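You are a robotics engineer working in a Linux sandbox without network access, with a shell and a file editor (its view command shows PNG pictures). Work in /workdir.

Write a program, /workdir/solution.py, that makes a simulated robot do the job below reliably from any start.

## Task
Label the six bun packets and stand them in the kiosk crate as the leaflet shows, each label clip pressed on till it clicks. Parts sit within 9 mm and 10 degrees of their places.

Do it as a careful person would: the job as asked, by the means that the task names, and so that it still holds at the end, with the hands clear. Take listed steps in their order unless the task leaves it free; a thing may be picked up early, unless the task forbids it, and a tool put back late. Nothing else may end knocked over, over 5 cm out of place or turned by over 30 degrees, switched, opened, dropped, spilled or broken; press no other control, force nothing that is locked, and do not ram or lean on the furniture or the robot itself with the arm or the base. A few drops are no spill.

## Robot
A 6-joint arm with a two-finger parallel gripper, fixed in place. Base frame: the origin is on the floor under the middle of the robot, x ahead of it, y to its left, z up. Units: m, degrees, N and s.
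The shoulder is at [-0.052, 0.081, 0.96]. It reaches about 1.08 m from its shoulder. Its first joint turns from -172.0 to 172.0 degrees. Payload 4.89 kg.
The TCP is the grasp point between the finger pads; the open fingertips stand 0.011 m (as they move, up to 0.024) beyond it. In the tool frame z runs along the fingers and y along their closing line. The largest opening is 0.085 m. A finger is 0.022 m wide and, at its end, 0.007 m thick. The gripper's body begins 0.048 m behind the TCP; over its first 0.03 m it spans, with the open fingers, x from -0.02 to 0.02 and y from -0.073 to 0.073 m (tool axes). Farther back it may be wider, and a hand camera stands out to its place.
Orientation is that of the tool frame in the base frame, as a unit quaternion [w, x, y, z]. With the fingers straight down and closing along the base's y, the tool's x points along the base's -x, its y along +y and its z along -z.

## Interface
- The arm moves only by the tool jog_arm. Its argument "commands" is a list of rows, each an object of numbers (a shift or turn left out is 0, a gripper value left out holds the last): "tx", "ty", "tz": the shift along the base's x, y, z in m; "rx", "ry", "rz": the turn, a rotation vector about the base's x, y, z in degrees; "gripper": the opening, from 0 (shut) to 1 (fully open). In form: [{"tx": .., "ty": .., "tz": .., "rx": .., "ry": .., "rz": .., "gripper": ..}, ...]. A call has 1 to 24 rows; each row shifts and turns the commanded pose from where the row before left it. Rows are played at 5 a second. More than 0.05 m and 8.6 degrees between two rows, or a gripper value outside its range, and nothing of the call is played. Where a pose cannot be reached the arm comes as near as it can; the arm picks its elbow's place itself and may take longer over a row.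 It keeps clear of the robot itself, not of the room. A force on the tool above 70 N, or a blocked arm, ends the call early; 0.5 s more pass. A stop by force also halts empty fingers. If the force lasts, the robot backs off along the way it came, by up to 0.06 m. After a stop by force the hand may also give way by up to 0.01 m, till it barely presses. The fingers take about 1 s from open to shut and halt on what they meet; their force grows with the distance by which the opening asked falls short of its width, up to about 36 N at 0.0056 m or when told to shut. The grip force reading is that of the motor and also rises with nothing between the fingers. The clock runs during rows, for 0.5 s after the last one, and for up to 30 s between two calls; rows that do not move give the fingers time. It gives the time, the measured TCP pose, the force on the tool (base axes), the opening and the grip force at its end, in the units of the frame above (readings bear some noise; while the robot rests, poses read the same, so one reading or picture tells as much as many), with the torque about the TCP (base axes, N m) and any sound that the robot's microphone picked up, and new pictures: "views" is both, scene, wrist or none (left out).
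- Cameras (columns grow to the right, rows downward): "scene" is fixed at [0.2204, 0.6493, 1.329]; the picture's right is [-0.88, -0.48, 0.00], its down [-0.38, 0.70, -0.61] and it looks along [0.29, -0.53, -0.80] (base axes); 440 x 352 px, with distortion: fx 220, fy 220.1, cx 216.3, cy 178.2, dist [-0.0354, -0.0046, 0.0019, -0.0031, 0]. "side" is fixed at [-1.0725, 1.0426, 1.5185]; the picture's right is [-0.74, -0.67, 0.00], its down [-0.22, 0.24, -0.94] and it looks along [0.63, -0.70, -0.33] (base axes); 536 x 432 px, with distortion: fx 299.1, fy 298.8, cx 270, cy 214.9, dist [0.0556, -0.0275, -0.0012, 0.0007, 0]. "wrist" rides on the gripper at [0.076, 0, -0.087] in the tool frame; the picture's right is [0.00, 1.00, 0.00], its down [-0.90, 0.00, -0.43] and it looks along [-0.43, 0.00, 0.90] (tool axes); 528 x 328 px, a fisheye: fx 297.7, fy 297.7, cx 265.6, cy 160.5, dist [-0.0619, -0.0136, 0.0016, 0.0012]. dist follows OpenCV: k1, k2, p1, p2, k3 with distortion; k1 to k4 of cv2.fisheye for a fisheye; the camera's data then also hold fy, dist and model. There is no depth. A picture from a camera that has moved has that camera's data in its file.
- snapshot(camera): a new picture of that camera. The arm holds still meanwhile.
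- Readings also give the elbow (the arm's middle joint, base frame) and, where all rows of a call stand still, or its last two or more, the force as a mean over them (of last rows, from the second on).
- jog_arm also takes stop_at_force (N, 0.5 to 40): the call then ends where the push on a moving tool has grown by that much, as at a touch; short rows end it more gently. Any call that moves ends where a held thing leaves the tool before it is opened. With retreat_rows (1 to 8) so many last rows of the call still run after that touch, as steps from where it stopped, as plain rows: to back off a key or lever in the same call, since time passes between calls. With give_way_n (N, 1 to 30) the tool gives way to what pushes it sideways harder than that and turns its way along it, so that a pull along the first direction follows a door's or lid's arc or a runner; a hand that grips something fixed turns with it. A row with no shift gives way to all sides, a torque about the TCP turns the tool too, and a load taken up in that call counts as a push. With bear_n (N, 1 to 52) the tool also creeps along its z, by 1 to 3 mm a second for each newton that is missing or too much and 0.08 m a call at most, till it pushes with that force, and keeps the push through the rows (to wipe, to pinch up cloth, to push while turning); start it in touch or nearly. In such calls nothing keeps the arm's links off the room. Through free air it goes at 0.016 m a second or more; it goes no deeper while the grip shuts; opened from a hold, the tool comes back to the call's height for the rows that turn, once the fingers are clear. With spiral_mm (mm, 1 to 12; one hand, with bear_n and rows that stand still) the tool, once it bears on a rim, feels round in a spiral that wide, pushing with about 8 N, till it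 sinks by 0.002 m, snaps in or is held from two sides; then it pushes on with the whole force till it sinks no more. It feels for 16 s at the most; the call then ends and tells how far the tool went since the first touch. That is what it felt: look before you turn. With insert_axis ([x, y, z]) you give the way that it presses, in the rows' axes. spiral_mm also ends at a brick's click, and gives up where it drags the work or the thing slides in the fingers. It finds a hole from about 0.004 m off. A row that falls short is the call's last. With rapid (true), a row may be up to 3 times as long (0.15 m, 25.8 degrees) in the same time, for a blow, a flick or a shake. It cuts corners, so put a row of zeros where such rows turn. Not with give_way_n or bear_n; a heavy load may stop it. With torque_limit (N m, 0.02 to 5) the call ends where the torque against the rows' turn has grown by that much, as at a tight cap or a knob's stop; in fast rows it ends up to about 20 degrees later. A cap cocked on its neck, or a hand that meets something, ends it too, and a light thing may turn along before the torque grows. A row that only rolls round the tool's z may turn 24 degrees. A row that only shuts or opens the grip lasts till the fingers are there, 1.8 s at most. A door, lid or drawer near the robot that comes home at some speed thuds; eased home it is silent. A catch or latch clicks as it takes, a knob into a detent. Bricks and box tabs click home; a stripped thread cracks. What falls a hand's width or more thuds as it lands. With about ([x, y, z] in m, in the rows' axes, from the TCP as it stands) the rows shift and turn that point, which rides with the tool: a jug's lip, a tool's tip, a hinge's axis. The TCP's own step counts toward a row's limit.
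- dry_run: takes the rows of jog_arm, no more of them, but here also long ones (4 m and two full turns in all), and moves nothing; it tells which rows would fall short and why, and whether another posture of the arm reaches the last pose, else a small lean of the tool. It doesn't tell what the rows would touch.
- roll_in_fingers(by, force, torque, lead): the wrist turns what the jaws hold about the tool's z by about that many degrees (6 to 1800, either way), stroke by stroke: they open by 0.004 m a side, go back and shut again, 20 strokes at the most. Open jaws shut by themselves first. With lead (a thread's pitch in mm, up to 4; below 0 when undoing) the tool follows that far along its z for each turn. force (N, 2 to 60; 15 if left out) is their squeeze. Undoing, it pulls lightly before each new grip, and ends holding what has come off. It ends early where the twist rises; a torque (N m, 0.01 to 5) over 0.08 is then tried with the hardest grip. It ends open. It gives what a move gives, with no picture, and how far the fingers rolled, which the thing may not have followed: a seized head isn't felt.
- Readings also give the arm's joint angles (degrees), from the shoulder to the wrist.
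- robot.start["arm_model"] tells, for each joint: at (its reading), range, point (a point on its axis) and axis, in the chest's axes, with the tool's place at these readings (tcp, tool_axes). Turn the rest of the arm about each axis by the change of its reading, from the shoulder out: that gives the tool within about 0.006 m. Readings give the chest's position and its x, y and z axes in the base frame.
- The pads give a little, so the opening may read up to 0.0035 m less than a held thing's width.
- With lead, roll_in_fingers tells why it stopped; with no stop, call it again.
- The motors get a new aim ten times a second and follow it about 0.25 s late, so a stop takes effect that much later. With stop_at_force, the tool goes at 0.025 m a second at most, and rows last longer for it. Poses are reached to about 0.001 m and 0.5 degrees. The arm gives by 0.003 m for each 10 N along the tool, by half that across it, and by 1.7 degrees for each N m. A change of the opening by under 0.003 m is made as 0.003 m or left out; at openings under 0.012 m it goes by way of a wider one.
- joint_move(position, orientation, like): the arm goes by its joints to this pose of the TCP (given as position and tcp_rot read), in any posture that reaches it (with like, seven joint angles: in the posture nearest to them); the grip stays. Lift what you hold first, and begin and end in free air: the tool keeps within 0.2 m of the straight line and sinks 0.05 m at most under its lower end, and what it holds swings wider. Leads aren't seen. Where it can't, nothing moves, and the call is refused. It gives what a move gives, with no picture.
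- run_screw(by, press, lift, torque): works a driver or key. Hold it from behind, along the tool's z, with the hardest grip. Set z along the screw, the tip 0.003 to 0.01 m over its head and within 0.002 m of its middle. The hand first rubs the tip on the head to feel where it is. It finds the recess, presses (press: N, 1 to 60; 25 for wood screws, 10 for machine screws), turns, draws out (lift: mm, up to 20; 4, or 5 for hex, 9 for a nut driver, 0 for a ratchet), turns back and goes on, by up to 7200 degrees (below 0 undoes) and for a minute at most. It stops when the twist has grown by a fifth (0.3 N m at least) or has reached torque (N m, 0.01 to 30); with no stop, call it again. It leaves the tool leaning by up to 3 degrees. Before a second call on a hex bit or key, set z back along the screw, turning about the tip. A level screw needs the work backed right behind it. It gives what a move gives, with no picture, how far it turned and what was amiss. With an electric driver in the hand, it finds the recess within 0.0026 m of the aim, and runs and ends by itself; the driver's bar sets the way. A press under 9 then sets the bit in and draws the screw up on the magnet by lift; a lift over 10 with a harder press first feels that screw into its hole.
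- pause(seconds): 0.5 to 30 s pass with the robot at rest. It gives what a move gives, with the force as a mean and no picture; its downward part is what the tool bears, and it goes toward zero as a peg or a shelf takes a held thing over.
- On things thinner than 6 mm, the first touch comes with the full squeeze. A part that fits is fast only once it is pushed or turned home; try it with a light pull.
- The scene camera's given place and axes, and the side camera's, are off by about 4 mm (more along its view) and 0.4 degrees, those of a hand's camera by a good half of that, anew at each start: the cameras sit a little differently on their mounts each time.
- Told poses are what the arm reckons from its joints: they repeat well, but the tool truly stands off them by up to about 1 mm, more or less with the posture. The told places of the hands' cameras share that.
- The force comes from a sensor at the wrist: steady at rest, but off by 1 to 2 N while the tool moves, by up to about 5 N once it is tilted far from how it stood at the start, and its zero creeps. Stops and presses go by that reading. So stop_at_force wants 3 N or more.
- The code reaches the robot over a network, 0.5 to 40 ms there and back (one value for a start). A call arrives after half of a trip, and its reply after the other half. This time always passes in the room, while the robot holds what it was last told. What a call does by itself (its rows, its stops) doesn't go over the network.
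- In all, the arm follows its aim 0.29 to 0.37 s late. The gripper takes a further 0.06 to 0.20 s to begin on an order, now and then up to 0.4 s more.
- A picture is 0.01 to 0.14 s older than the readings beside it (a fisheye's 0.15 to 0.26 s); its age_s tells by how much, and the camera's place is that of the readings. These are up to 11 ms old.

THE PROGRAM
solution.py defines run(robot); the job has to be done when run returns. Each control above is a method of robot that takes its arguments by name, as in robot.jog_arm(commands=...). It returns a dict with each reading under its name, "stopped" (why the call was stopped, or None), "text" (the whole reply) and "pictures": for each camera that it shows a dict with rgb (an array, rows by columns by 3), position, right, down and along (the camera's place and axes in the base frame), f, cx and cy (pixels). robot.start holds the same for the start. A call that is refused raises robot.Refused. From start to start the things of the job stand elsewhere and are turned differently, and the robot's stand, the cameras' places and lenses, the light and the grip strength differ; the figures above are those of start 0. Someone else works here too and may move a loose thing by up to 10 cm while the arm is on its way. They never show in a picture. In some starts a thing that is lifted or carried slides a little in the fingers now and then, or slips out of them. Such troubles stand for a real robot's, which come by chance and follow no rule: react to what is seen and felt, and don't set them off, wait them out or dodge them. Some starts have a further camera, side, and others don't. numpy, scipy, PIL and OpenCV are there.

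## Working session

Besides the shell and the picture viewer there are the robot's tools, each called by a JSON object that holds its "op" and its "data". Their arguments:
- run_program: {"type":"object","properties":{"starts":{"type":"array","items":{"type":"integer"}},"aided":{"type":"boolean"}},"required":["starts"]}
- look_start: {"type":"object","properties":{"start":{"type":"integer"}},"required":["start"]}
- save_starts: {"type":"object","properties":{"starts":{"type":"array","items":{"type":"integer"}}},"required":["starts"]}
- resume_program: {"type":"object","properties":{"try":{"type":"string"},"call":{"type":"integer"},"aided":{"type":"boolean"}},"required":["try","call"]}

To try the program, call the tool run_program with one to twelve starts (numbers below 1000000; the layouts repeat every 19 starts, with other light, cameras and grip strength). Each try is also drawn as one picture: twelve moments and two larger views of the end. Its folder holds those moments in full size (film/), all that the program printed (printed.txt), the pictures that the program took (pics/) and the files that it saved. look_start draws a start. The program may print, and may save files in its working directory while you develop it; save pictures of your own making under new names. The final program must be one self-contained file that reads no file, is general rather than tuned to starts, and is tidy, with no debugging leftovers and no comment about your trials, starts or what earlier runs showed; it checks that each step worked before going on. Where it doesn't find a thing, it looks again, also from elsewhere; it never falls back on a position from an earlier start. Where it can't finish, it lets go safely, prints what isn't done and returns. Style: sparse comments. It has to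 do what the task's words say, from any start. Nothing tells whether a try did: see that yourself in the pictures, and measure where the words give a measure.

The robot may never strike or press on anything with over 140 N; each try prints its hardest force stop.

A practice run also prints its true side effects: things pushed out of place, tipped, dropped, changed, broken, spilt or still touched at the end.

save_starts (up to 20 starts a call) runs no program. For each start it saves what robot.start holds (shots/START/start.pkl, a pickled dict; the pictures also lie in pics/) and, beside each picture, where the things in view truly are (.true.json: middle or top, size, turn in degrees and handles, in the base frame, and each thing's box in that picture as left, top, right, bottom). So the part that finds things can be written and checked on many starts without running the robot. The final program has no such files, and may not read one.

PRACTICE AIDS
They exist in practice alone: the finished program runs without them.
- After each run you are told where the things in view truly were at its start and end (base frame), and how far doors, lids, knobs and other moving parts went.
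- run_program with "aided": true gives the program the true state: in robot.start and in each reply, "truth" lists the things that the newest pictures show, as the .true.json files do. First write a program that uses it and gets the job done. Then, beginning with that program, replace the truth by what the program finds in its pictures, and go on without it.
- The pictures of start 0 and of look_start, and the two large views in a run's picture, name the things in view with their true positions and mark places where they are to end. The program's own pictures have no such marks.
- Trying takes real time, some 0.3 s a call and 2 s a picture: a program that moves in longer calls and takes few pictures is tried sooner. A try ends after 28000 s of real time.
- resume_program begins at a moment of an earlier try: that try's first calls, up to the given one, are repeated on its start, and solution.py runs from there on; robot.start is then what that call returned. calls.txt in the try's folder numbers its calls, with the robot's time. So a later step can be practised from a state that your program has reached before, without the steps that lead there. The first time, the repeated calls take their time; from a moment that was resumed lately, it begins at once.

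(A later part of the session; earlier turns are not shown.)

```bash
cd /workdir; python3 -c "
import json
for i in (1,5,8):
  seen=set()
  for c in ['scene','wrist','side']:
    for t in json.load(open(f'shots/{i}/pics/000_{c}.true.json'))['things']:
        if ('crate' in t['name'] or 'rail' in t['name']) and t['name'] not in seen: print(i,t); seen.add(t['name'])
"; python3 -c "
import pickle
for i in (0,1,5,8):
  s=pickle.load(open(f'/workdir/shots/{i}/start.pkl','rb')); print(s['arm_model']); p=s['pictures']['wrist']; print({a:b for a,b in p.items() if a!='rgb'})
"
```

```text
1 {'name': 'label rail', 'centre': [0.668, 0.145, 0.765], 'size': [0.47, 0.04, 0.05], 'yaw': -41.0, 'tilt': 0, 'foot_top_z': [0.74, 0.79], 'box': [178, 123, 212, 209]}
1 {'name': 'wooden kiosk crate', 'centre': [0.799, 0.255, 0.776], 'size': [0.29, 0.216, 0.072], 'yaw': -45.0, 'tilt': 0, 'foot_top_z': [0.74, 0.812], 'box': [118, 126, 182, 199]}
5 {'name': 'label rail', 'centre': [0.335, 0.463, 0.765], 'size': [0.47, 0.04, 0.05], 'yaw': 2.0, 'tilt': 0, 'foot_top_z': [0.74, 0.79], 'box': [84, 158, 174, 193]}
5 {'name': 'wooden kiosk crate', 'centre': [0.385, 0.645, 0.776], 'size': [0.29, 0.216, 0.072], 'yaw': 0.0, 'tilt': 0, 'foot_top_z': [0.74, 0.812], 'box': [107, 134, 163, 173]}
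8 {'name': 'label rail', 'centre': [0.722, -0.021, 0.765], 'size': [0.47, 0.04, 0.05], 'yaw': -49.0, 'tilt': 0, 'foot_top_z': [0.74, 0.79], 'box': [238, 125, 264, 203]}
8 {'name': 'wooden kiosk crate', 'centre': [0.87, 0.113, 0.776], 'size': [0.29, 0.216, 0.072], 'yaw': -45.0, 'tilt': 0, 'foot_top_z': [0.74, 0.812], 'box': [177, 127, 235, 190]}
{'at': [54.08, -1.13, 0.0, 96.94, 95.87, 90.07, 54.05], 'range': [[-170.0, 170.0], [-95.0, 112.0], [0.0, 0.0], [2.0, 164.0], [-66.0, 273.0], [-170.0, 170.0], [-175.0, 175.0]], 'point': [[0.06, 0.0, 0.0], [-0.0518, 0.081, 0.0], [-0.0518, 0.081, 0.0], [0.0494, -0.0027, 0.4249], [0.2782, 0.3131, 0.3853], [0.1754, 0.3877, 0.3853], [0.2342, 0.4687, 0.2854]], 'axis': [[0.0, 0.0, 1.0], [-0.8098, 0.5867, 0.0], [0.0, 0.0, 0.0], [-0.8098, 0.5867, 0.0], [0.8098, -0.5867, 0.0], [-0.5867, -0.8098, -0.0011], [0.0016, 0.0002, -1.0]], 'slides': [False, False, False, False, False, False, False], 'tcp': [0.2345, 0.4687, 0.1433], 'tool_axes': [[-1.0, -0.0004, -0.0016], [-0.0004, 1.0, 0.0002], [0.0016, 0.0002, -1.0]]}
{'position': array([0.159 , 0.4684, 1.1894]), 'right': array([-7.0e-04,  1.0e+00,  1.7e-03]), 'down': array([ 9.014e-01, -1.000e-04,  4.331e-01]), 'along': array([ 0.4331,  0.0019, -0.9014]), 'f': 297.7, 'cx': 265.6, 'cy': 160.5, 'fy': 297.7, 'dist': array([-0.0619, -0.0136,  0.0016,  0.0012]), 'model': 'fisheye', 'age_s': 0.24}
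{'at': [5.78, -0.18, 0.0, 99.04, 98.85, 90.0, 5.78], 'range': [[-170.0, 170.0], [-95.0, 112.0], [0.0, 0.0], [2.0, 164.0], [-66.0, 273.0], [-170.0, 170.0], [-175.0, 175.0]], 'point': [[0.06, 0.0, 0.0], [0.0461, 0.1373, 0.0], [0.0461, 0.1373, 0.0], [0.058, 0.0068, 0.425], [0.4433, 0.0459, 0.3646], [0.4305, 0.1722, 0.3646], [0.53, 0.1823, 0.2646]], 'axis': [[0.0, 0.0, 1.0], [-0.1008, 0.9949, 0.0], [0.0, 0.0, 0.0], [-0.1008, 0.9949, 0.0], [0.1008, -0.9949, 0.0], [-0.9949, -0.1008, 0.0003], [-0.0003, 0.0, -1.0]], 'slides': [False, False, False, False, False, False, False], 'tcp': [0.5299, 0.1823, 0.1225], 'tool_axes': [[-1.0, -0.0001, 0.0003], [-0.0001, 1.0, 0.0], [-0.0003, 0.0, -1.0]]}
{'position': array([0.4539, 0.1816, 1.1687]), 'right': array([-7.e-04,  1.e+00,  0.e+00]), 'down': array([9.029e-01, 6.000e-04, 4.298e-01]), 'along': array([ 4.298e-01,  4.000e-04, -9.029e-01]), 'f': 297.7, 'cx': 265.6, 'cy': 160.5, 'fy': 297.7, 'dist': array([-0.0619, -0.0136,  0.0016,  0.0012]), 'model': 'fisheye', 'age_s': 0.211}
{'at': [54.25, 6.27, 0.0, 92.71, 98.99, 90.01, 54.28], 'range': [[-170.0, 170.0], [-95.0, 112.0], [0.0, 0.0], [2.0, 164.0], [-66.0, 273.0], [-170.0, 170.0], [-175.0, 175.0]], 'point': [[0.06, 0.0, 0.0], [-0.052, 0.0806, 0.0], [-0.052, 0.0806, 0.0], [0.0814, 0.0418, 0.4225], [0.3076, 0.356, 0.3613], [0.2046, 0.4302, 0.3613], [0.263, 0.5114, 0.2613]], 'axis': [[0.0, 0.0, 1.0], [-0.8116, 0.5842, 0.0], [0.0, 0.0, 0.0], [-0.8116, 0.5842, 0.0], [0.8116, -0.5842, 0.0], [-0.5842, -0.8116, -0.0001], [0.0003, 0.0, -1.0]], 'slides': [False, False, False, False, False, False, False], 'tcp': [0.2631, 0.5114, 0.1192], 'tool_axes': [[-1.0, 0.0005, -0.0003], [0.0005, 1.0, 0.0], [0.0003, 0.0, -1.0]]}
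{'position': array([0.187 , 0.5106, 1.1653]), 'right': array([ 2.e-04,  1.e+00, -1.e-03]), 'down': array([9.026e-01, 2.000e-04, 4.305e-01]), 'along': array([ 0.4305, -0.001 , -0.9026]), 'f': 297.7, 'cx': 265.6, 'cy': 160.5, 'fy': 297.7, 'dist': array([-0.0619, -0.0136,  0.0016,  0.0012]), 'model': 'fisheye', 'age_s': 0.195}
{'at': [-2.99, 2.7, 0.0, 108.98, 111.69, 90.08, -2.94], 'range': [[-170.0, 170.0], [-95.0, 112.0], [0.0, 0.0], [2.0, 164.0], [-66.0, 273.0], [-170.0, 170.0], [-175.0, 175.0]], 'point': [[0.06, 0.0, 0.0], [0.0672, 0.1378, 0.0], [0.0672, 0.1378, 0.0], [0.0804, 0.0059, 0.4245], [0.4442, -0.0131, 0.2797], [0.4508, 0.1138, 0.2797], [0.5506, 0.1084, 0.1797]], 'axis': [[0.0, 0.0, 1.0], [0.0522, 0.9986, 0.0], [0.0, 0.0, 0.0], [0.0522, 0.9986, 0.0], [-0.0522, -0.9986, 0.0], [-0.9986, 0.0522, -0.0001], [0.0, -0.0015, -1.0]], 'slides': [False, False, False, False, False, False, False], 'tcp': [0.5506, 0.1082, 0.0377], 'tool_axes': [[-1.0, 0.001, 0.0], [0.001, 1.0, -0.0015], [0.0, -0.0015, -1.0]]}
{'position': array([0.4753, 0.1088, 1.0839]), 'right': array([ 9.0e-04,  1.0e+00, -2.7e-03]), 'down': array([9.036e-01, 4.000e-04, 4.283e-01]), 'along': array([ 0.4283, -0.0028, -0.9036]), 'f': 297.7, 'cx': 265.6, 'cy': 160.5, 'fy': 297.7, 'dist': array([-0.0619, -0.0136,  0.0016,  0.0012]), 'model': 'fisheye', 'age_s': 0.207}
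```

View /workdir/runs/002_start5/pics/000_wrist.png

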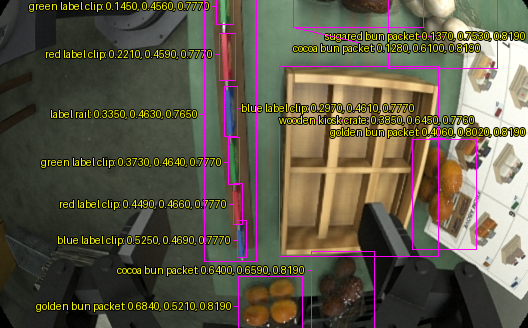

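View /workdir/runs/002_start5/pics/000_scene.png

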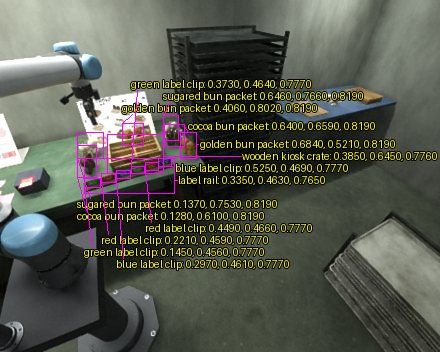

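```bash
mkdir -p /workdir/dev; cd /workdir; cat > dev/base.py <<'EOF'
import numpy as np, cv2, pickle
from scipy.spatial.transform import Rotation as Rot

def quat_mat(q):
    return Rot.from_quat([q[1], q[2], q[3], q[0]]).as_matrix()

def tool_rot(heading, pitch=0.0, roll=0.0):
    down = np.diag([-1.0, 1.0, -1.0])
    return Rot.from_euler('ZYX', [heading, -pitch, roll], degrees=True).as_matrix() @ down

CAM = np.array([0.076, 0, -0.087])
class Arm:
    def __init__(s, robot):
        s.r = robot; s.last = robot.start; s.n = 0
        s.p = np.array(robot.start['position']); s.R = quat_mat(robot.start['tcp_rot']); s.g = robot.start['grip_width']/0.085
        s.g=min(s.g,1.0)
    def rows(s, p, R, step=0.045, turn=8.0, g=None, n=None):
        d = np.array(p) - s.p
        rv = Rot.from_matrix(R @ s.R.T).as_rotvec(degrees=True)
        n = n or max(1, int(np.ceil(max(np.linalg.norm(d)/step, np.linalg.norm(rv)/turn))))
        row = dict(tx=d[0]/n, ty=d[1]/n, tz=d[2]/n, rx=rv[0]/n, ry=rv[1]/n, rz=rv[2]/n)
        row = {k: float(v) for k, v in row.items()}
        if g is not None: row['gripper'] = g
        return [dict(row) for _ in range(n)]
    def go(s, p, R=None, step=0.045, g=None, n=None, hold=0, **kw):
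        R = s.R if R is None else R
        rows = s.rows(p, R, step, g=g, n=n) + [dict(tx=0.0)]*hold
        for i in range(0, len(rows), 24):
            s.last = s.r.jog_arm(commands=rows[i:i+24], **kw)
            if s.last['stopped']: break
        s.p = np.array(s.last['position']); s.R = quat_mat(s.last['tcp_rot'])
        return s.last
    def snap(s, name=None, cam='wrist'):
        r = s.r.snapshot(camera=cam)
        pic = r['pictures'][cam]
        if name:
            pickle.dump(dict(pic=pic, p=s.p, R=s.R, truth=r.get('truth')), open(name+'.pkl', 'wb'))
        return pic
EOF
cat dev/base.py > solution.py; cat >> solution.py <<'EOF'

def run(robot):
    a = Arm(robot)
    def view(camp, heading, pitch, name):
        R = tool_rot(heading, pitch)
        r = a.go(np.array(camp) - R @ CAM, R, hold=2)
        print(name, r['text'])
        a.snap(name)
    view([0.385, 0.50, 1.25], 90, 10, 'a')
    view([0.385, 0.60, 1.15], 90, 35, 'b')
    view([0.30, 0.68, 1.15], 90, 35, 'c')
    view([0.385, 0.68, 1.15], 90, 35, 'd')
    view([0.47, 0.68, 1.15], 90, 35, 'e')
    view([0.47, 0.66, 1.08], 90, 25, 'f')
    view([0.385, 0.66, 1.08], 90, 25, 'g')
    view([0.30, 0.66, 1.08], 90, 25, 'h')
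EOF
```

```text
(no output)
```

{"op": "run_program", "data": {"starts": [5], "aided": true}}

```text
start 5: the program ran to its end; ended at 15 s after 16 calls; force stops 0; side effects: none; picture: runs/003_start5/film.png
truly, at the start (base frame, m): golden bun packet middle [0.406, 0.802, 0.819], turned -177.0 degrees; golden bun packet middle [0.684, 0.521, 0.819], turned 110.0 degrees; sugared bun packet middle [0.646, 0.766, 0.819], turned -156.0 degrees; sugared bun packet middle [0.137, 0.753, 0.819], turned 41.0 degrees; cocoa bun packet middle [0.128, 0.61, 0.819], turned -102.0 degrees; cocoa bun packet middle [0.64, 0.659, 0.819], turned -25.0 degrees; red label clip middle [0.449, 0.466, 0.777], turned 2.0 degrees; red label clip middle [0.221, 0.459, 0.777], turned 2.0 degrees; green label clip middle [0.145, 0.456, 0.777], turned 2.0 degrees; green label clip middle [0.373, 0.464, 0.777], turned 2.0 degrees; blue label clip middle [0.297, 0.461, 0.777], turned 2.0 degrees; blue label clip middle [0.525, 0.469, 0.777], turned 2.0 degrees; label rail middle [0.335, 0.463, 0.765], turned 2.0 degrees; wooden kiosk crate middle [0.385, 0.645, 0.776], turned 0.0 degrees
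truly, at the end (base frame, m): golden bun packet middle [0.406, 0.802, 0.819], turned -177.0 degrees; golden bun packet middle [0.684, 0.521, 0.819], turned 110.0 degrees; sugared bun packet middle [0.646, 0.766, 0.819], turned -156.0 degrees; sugared bun packet middle [0.137, 0.753, 0.819], turned 41.0 degrees; cocoa bun packet middle [0.128, 0.61, 0.819], turned -102.0 degrees; cocoa bun packet middle [0.64, 0.659, 0.819], turned -25.0 degrees; red label clip middle [0.449, 0.466, 0.777], turned 2.0 degrees; red label clip middle [0.221, 0.459, 0.777], turned 2.0 degrees; green label clip middle [0.145, 0.456, 0.777], turned 2.0 degrees; green label clip middle [0.373, 0.464, 0.777], turned 2.0 degrees; blue label clip middle [0.297, 0.461, 0.777], turned 2.0 degrees; blue label clip middle [0.525, 0.469, 0.777], turned 2.0 degrees; leaflet middle [0.342, 0.944, 0.873], turned -1.0 degrees; wooden kiosk crate middle [0.385, 0.645, 0.776], turned 0.0 degrees; label rail middle [0.335, 0.463, 0.765], turned 2.0 degrees
83, 1.33]
joints allow a turn about the tool's z of: [200.0, -140.0]
chest position: [-0.0, -0.0, 0.9602]
chest axes: [[1.0, 0.0, 0.0], [0.0, 1.0, 0.0], [0.0, 0.0, 1.0]]
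d time: 8.8
position: [0.3851, 0.7922, 1.1224]
tcp_rot: [0.214, -0.674, 0.675, 0.21]
wrist_force: [-0.9, -0.9, -0.7]
mean force: [-0.4, -0.56, -0.45]
torque: [0.16, -0.16, -0.1]
grip_width: 0.0851
grasp_force: 0.0
joint angles: [53.1, 34.3, 0.0, 61.3, 125.0, 70.1, -31.7]
elbow: [0.1991, 0.1961, 1.311]
joints allow a turn about the tool's z of: [200.0, -140.0]
chest position: [-0.0, -0.0, 0.9602]
chest axes: [[1.0, 0.0, 0.0], [0.0, 1.0, 0.0], [0.0, 0.0, 1.0]]
e time: 10.4
position: [0.4704, 0.7919, 1.1221]
tcp_rot: [0.212, -0.674, 0.675, 0.213]
wrist_force: [-0.5, -0.8, -0.5]
mean force: [-0.3, -0.47, -0.12]
torque: [0.13, -0.09, -0.05]
grip_width: 0.0851
grasp_force: 0.0
joint angles: [47.9, 41.0, 0.0, 50.0, 118.4, 67.3, -36.4]
elbow: [0.2421, 0.211, 1.2811]
joints allow a turn about the tool's z of: [210.0, -130.0]
chest position: [-0.0, -0.0, 0.9602]
chest axes: [[1.0, -0.0001, 0.0], [0.0001, 1.0, 0.0], [0.0, 0.0, 1.0]]
f time: 12.2
position: [0.4696, 0.7659, 1.0339]
tcp_rot: [0.154, -0.69, 0.69, 0.153]
wrist_force: [-0.5, -0.3, 0.2]
mean force: [-0.18, -0.61, -0.36]
torque: [0.04, -0.09, -0.04]
grip_width: 0.0851
grasp_force: 0.1
joint angles: [48.4, 42.1, 0.0, 56.0, 117.5, 73.7, -38.7]
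elbow: [0.2439, 0.2178, 1.2751]
joints allow a turn about the tool's z of: [210.0, -130.0]
chest position: [-0.0, -0.0, 0.9602]
chest axes: [[1.0, 0.0, 0.0], [0.0, 1.0, 0.0], [0.0, 0.0, 1.0]]
g time: 13.7
position: [0.3853, 0.7657, 1.0329]
tcp_rot: [0.154, -0.69, 0.69, 0.153]
wrist_force: [-0.1, -0.3, -0.6]
mean force: [-0.51, -0.59, -0.64]
torque: [0.1, -0.04, -0.02]
grip_width: 0.0851
grasp_force: 0.1
joint angles: [53.4, 36.0, 0.0, 66.8, 123.6, 75.5, -33.8]
elbow: [0.2031, 0.2051, 1.304]
joints allow a turn about the tool's z of: [210.0, -140.0]
chest position: [-0.0, -0.0, 0.9602]
chest axes: [[1.0, 0.0, 0.0], [0.0, 1.0, 0.0], [0.0, 0.0, 1.0]]
h time: 15.3
position: [0.2997, 0.7659, 1.034]
tcp_rot: [0.151, -0.69, 0.691, 0.152]
wrist_force: [-0.3, -0.4, -0.2]
mean force: [-0.67, -0.44, -0.49]
torque: [0.08, -0.06, -0.03]
grip_width: 0.0851
grasp_force: 0.0
joint angles: [59.2, 31.7, 0.0, 73.8, 127.1, 77.6, -28.3]
elbow: [0.1681, 0.1949, 1.322]
joints allow a turn about the tool's z of: [200.0, -140.0]
chest position: [-0.0, -0.0, 0.9602]
chest axes: [[1.0, 0.0, 0.0], [0.0, 1.0, 0.0], [0.0, 0.0, 1.0]]
```

```bash
cd /workdir; ls -R runs/003_start5 | head -60; cat runs/003_start5/calls.txt; cd runs/003_start5; python3 -c "
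import pickle,cv2,numpy as np,glob
fs=sorted(glob.glob('**/?.pkl',recursive=True)); print(fs)
ims=[pickle.load(open(f,'rb'))['pic']['rgb'][:,:,::-1] for f in fs]
ims=[cv2.resize(i,None,fx=1.5,fy=1.5,interpolation=cv2.INTER_CUBIC) for i in ims]
cv2.imwrite('/workdir/v/a.png',np.vstack([np.hstack(ims[i:i+2]) for i in range(0,8,2)]))
"
```

```text
runs/003_start5:
a.pkl
b.pkl
c.pkl
calls.txt
d.pkl
e.pkl
f.pkl
film
film.png
g.pkl
h.pkl
pics
printed.txt
solution.py

runs/003_start5/film:
00_0s.png
01_0s.png
02_6s.png
03_6s.png
04_6s.png
05_6s.png
06_12s.png
07_12s.png
08_12s.png
09_12s.png
10_15s.png
11_15s.png

runs/003_start5/pics:
000_scene.json
000_scene.png
000_side.json
000_side.png
000_wrist.json
000_wrist.png
002_wrist.json
002_wrist.png
005_wrist.json
005_wrist.png
007_wrist.json
007_wrist.png
009_wrist.json
009_wrist.png
011_wrist.json
011_wrist.png
014_wrist.json
014_wrist.png
016_wrist.json
016_wrist.png
018_wrist.json
018_wrist.png
1 3.5 s jog_arm
2 3.6 s snapshot
3 5.5 s jog_arm
4 5.5 s snapshot
5 7.3 s jog_arm
6 7.3 s snapshot
7 8.8 s jog_arm
8 8.8 s snapshot
9 10.4 s jog_arm
10 10.4 s snapshot
11 12.2 s jog_arm
12 12.2 s snapshot
13 13.7 s jog_arm
14 13.7 s snapshot
15 15.3 s jog_arm
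16 15.3 s snapshot
['a.pkl', 'b.pkl', 'c.pkl', 'd.pkl', 'e.pkl', 'f.pkl', 'g.pkl', 'h.pkl']
```

View /workdir/v/a.png

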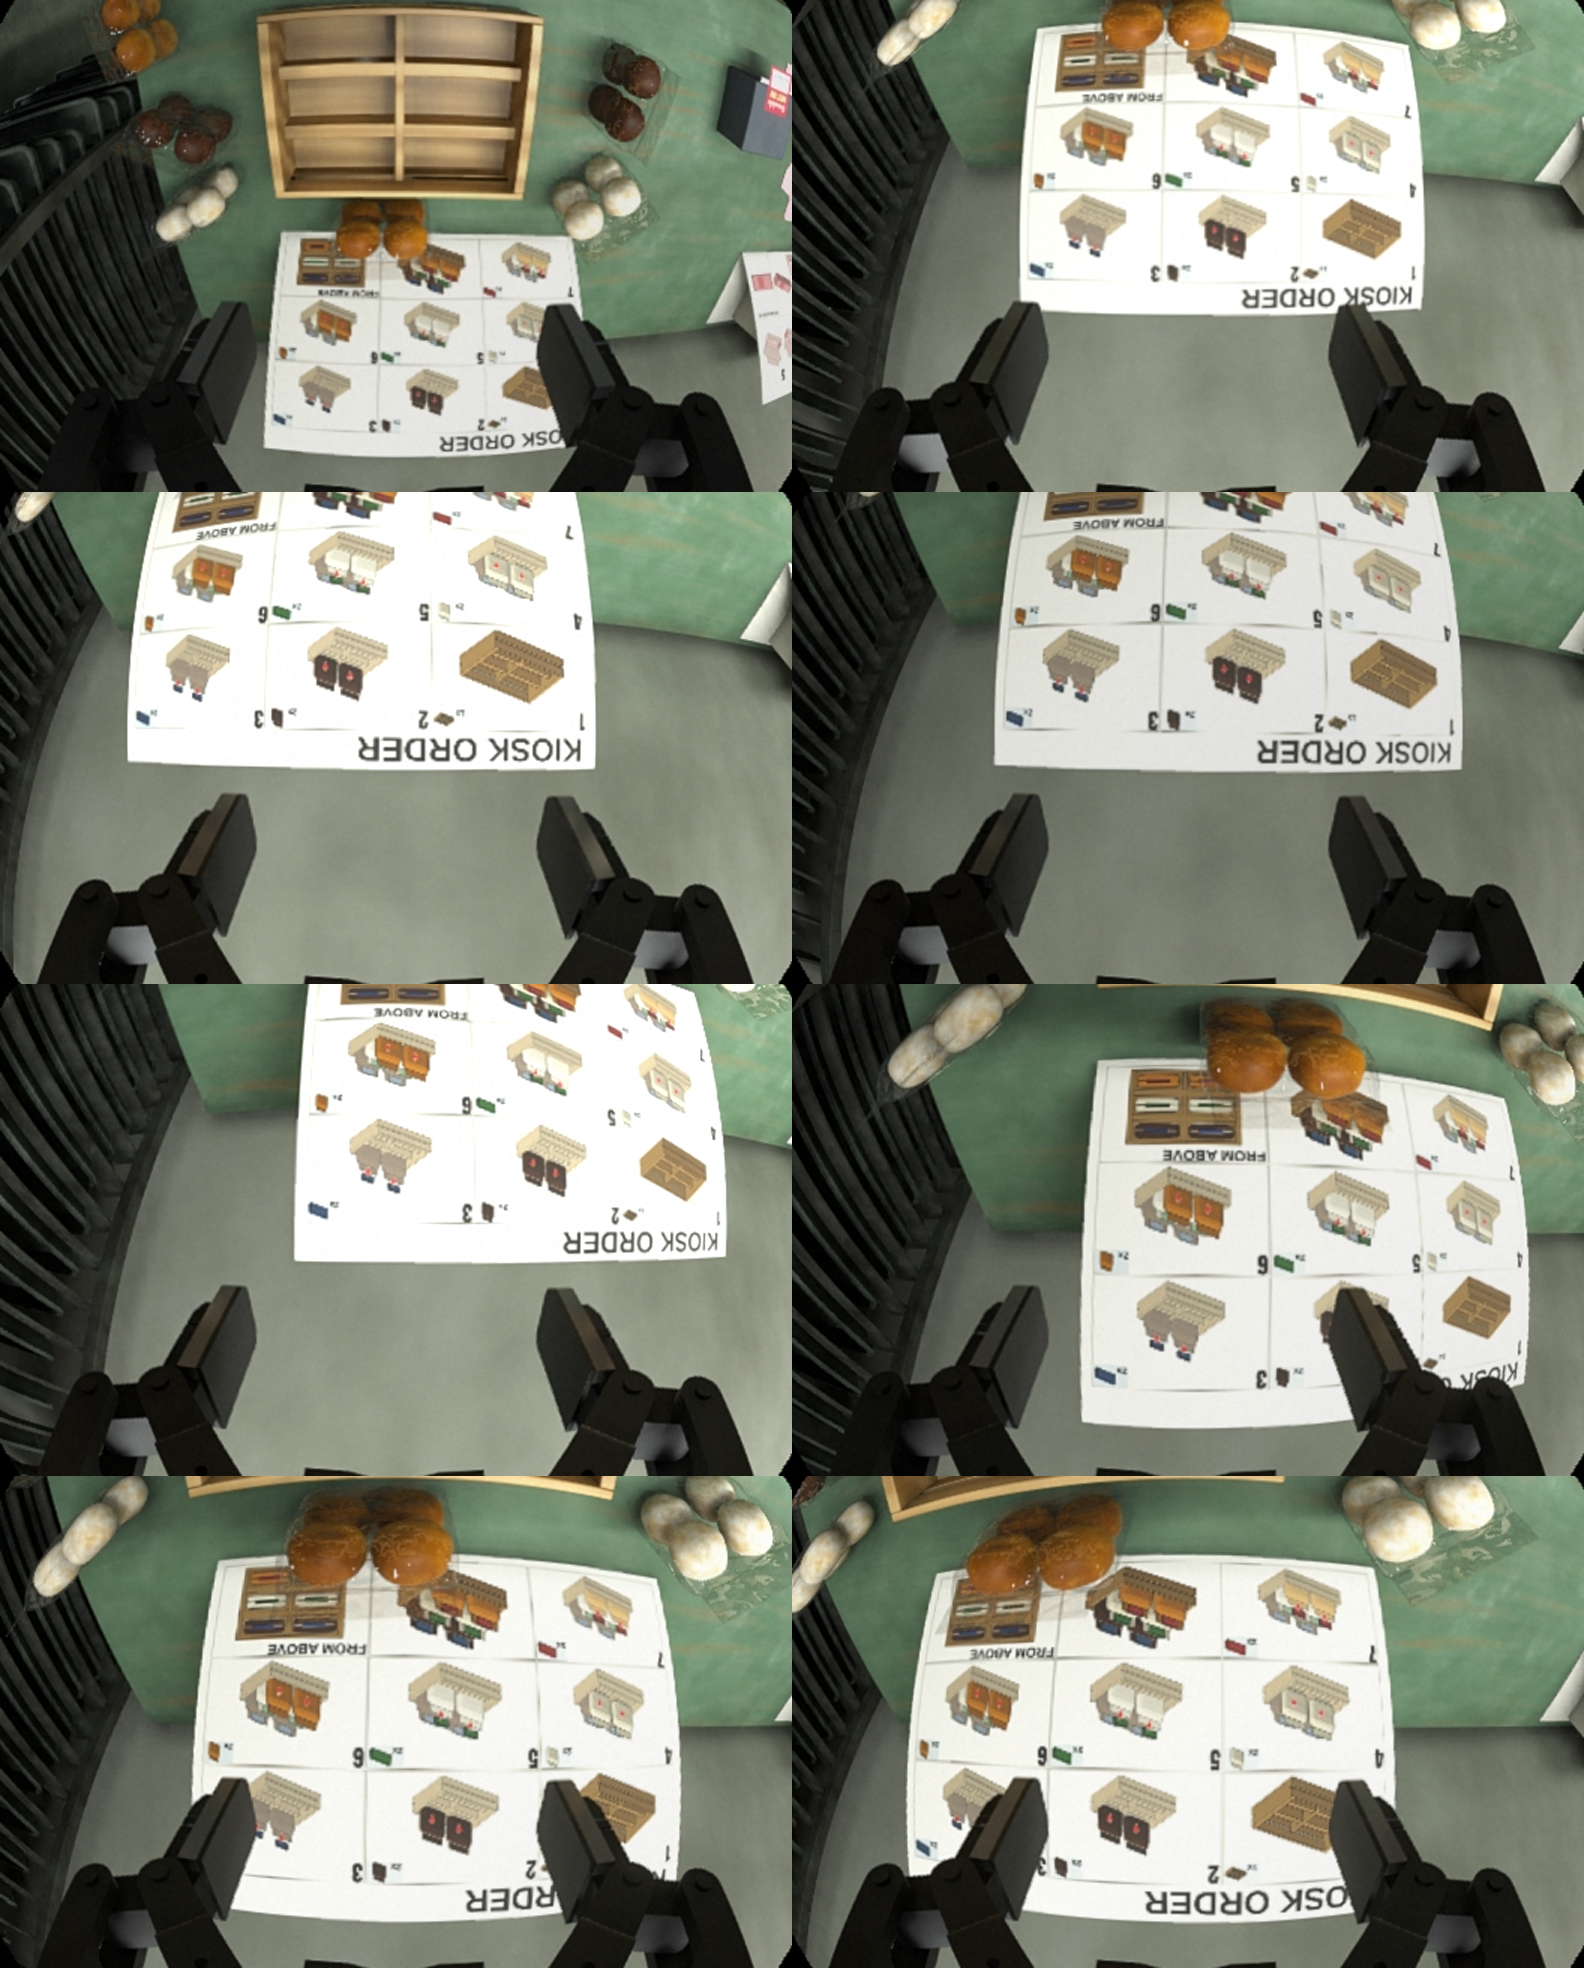

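```bash
cd /workdir; cat dev/base.py > solution.py; cat >> solution.py <<'EOF'

def run(robot):
    a = Arm(robot)
    def view(camp, heading, pitch, name):
        R = tool_rot(heading, pitch)
        r = a.go(np.array(camp) - R @ CAM, R, hold=2)
        print(name, r['position'], r['stopped'], r['joint angles'])
        a.snap(name)
    C = np.array([0.728, 0.255, 0]); u = np.array([.7071, -.7071, 0]); v = np.array([.7071, .7071, 0]); z = np.array([0,0,1.])
    P = lambda x,y,h: C + x*u + y*v + h*z
    view(P(0,-0.1,1.25), 45, 10, 'a')
    view(P(0.06,0.10,0.97), 45, 15, 'b')
    view(P(-0.04,0.10,0.97), 45, 15, 'c')
    view(P(-0.14,0.10,0.99), 45, 15, 'd')
    view(P(-0.04,0.14,1.04), 45, 15, 'e')
    view(P(0,-0.25,1.1), 45, 0, 'f')
    view(P(-0.05,-0.35,0.88), 45, 30, 'g')
    view(P(-0.05,-0.35,1.1), 45, 0, 'h')
    view(P(-0.05,-0.22,0.95), 45, 0, 'i')
    view(P(-0.05,-0.22,1.1), 45, 0, 'j')
    T = np.array([0.511,0.498,0])
    view(T+[0,0,1.1]-0.2*v, 45, 0, 'k')
    view(T+[0,0,1.0]-0.19*v, 45, 30, 'l')
    view(T+[0,0,1.06]-0.076*v, 45, 0, 'm')
EOF
cat > dev/mont.py <<'EOF'
import sys,pickle,cv2,numpy as np
d=sys.argv[1]; sc=float(sys.argv[2]); cols=int(sys.argv[3]); names=sys.argv[4:]
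ims=[]
for n in names:
    if n.isdigit(): im=cv2.imread(f'{d}/pics/{int(n):03d}_wrist.png')
    else: im=pickle.load(open(f'{d}/{n}.pkl','rb'))['pic']['rgb'][:,:,::-1]
    im=cv2.resize(im[::-1,::-1],None,fx=sc,fy=sc,interpolation=cv2.INTER_CUBIC)
    cv2.putText(im,n,(5,20),0,0.6,(0,255,255),2); ims.append(im)
while len(ims)%cols: ims.append(np.zeros_like(ims[0]))
cv2.imwrite('/workdir/v/a.png',np.vstack([np.hstack(ims[i:i+cols]) for i in range(0,len(ims),cols)]))
EOF
```

```text
(no output)
```

{"op": "run_program", "data": {"starts": [14], "aided": true}}

```text
start 14: the program ran to its end; ended at 28 s after 26 calls; force stops 0; side effects: none; picture: runs/004_start14/film.png
truly, at the start (base frame, m): golden bun packet middle [0.691, 0.596, 0.819], turned 111.0 degrees; golden bun packet middle [0.856, -0.004, 0.819], turned -81.0 degrees; sugared bun packet middle [0.962, 0.175, 0.819], turned -18.0 degrees; sugared bun packet middle [0.511, 0.498, 0.819], turned -48.0 degrees; cocoa bun packet middle [0.555, 0.377, 0.819], turned -124.0 degrees; cocoa bun packet middle [0.892, 0.09, 0.819], turned -47.0 degrees; red label clip middle [0.7, 0.003, 0.777], turned -43.0 degrees; red label clip middle [0.532, 0.157, 0.777], turned -43.0 degrees; green label clip middle [0.476, 0.208, 0.777], turned -43.0 degrees; green label clip middle [0.644, 0.054, 0.777], turned -43.0 degrees; blue label clip middle [0.588, 0.106, 0.777], turned -43.0 degrees; blue label clip middle [0.756, -0.049, 0.777], turned -43.0 degrees; red sticker middle [0.281, 0.564, 0.815], turned -45.0 degrees; label feeder middle [0.315, 0.598, 0.777], turned -45.0 degrees; gift box right inner wall middle [0.187, 0.655, 0.741], turned to 0.0 degrees (shut 90.0, open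 0.0); wooden kiosk crate middle [0.728, 0.255, 0.776], turned -45.0 degrees
truly, at the end (base frame, m): golden bun packet middle [0.691, 0.596, 0.819], turned 111.0 degrees; golden bun packet middle [0.856, -0.004, 0.819], turned -81.0 degrees; sugared bun packet middle [0.962, 0.175, 0.819], turned -18.0 degrees; sugared bun packet middle [0.511, 0.498, 0.819], turned -48.0 degrees; cocoa bun packet middle [0.555, 0.377, 0.819], turned -124.0 degrees; cocoa bun packet middle [0.892, 0.09, 0.819], turned -47.0 degrees; red label clip middle [0.7, 0.003, 0.777], turned -43.0 degrees; red label clip middle [0.532, 0.157, 0.777], turned -43.0 degrees; green label clip middle [0.476, 0.208, 0.777], turned -43.0 degrees; green label clip middle [0.644, 0.054, 0.777], turned -43.0 degrees; blue label clip middle [0.588, 0.106, 0.777], turned -43.0 degrees; blue label clip middle [0.756, -0.049, 0.777], turned -43.0 degrees; red sticker middle [0.281, 0.564, 0.815], turned -45.0 degrees; label feeder middle [0.315, 0.598, 0.777], turned -45.0 degrees; wooden kiosk crate middle [0.728, 0.255, 0.776], turned -45.0 degrees; gift box right inner wall middle [0.187, 0.655, 0.741], turned to 0.0 degrees (shut 90.0, open 0.0)
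truly, parts that move: gift box right inner wall turns from 90 (shut) to 0 (open) degrees: 0 at the start, 0 to 0 on the way, 0 at the end
a [0.7218, 0.2477, 1.1777] None [7.5, 23.4, 0.0, 58.9, 89.9, 84.0, -37.0]
b [0.9083, 0.3516, 0.9055] None [11.9, 59.1, 0.0, 39.8, 111.6, 81.8, -32.2]
c [0.839, 0.4214, 0.906] None [17.8, 52.7, 0.0, 52.2, 118.4, 83.1, -26.4]
d [0.7673, 0.4925, 0.9259] None [24.4, 47.9, 0.0, 58.5, 120.5, 84.7, -20.0]
e [0.8665, 0.4502, 0.975] None [19.1, 58.8, 0.0, 30.5, 102.9, 83.4, -25.1]
f [0.6044, 0.132, 1.0132] None [-0.1, 9.5, 0.0, 99.1, 109.1, 90.1, -45.3]
g [0.5225, 0.1206, 0.8425] None [-15.4, 11.4, 0.0, 142.0, 168.8, 64.2, -57.0]
h [0.4988, 0.0964, 1.0133] None [-4.9, -5.6, 0.0, 114.6, 109.0, 90.1, -49.9]
i [0.5913, 0.189, 0.8627] None [5.9, 20.5, 0.0, 109.8, 130.2, 90.1, -39.1]
j [0.5902, 0.1884, 1.0131] None [5.8, 10.1, 0.0, 98.2, 108.3, 90.1, -39.2]
k [0.424, 0.41, 1.0134] None [34.2, 8.0, 0.0, 100.7, 109.0, 89.8, -10.8]
l [0.454, 0.4407, 0.962] None [32.5, 9.2, 0.0, 121.6, 159.9, 83.8, -11.0]
m [0.5118, 0.4978, 0.9734] None [36.2, 26.1, 0.0, 82.7, 108.9, 89.8, -8.7]
```

```bash
cd /workdir; python3 dev/mont.py runs/004_start14 1.8 2 b c d e; cp v/a.png v/b.png;  python3 dev/mont.py runs/004_start14 1.8 2 f g i k l m
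```

```text
(no output)
```

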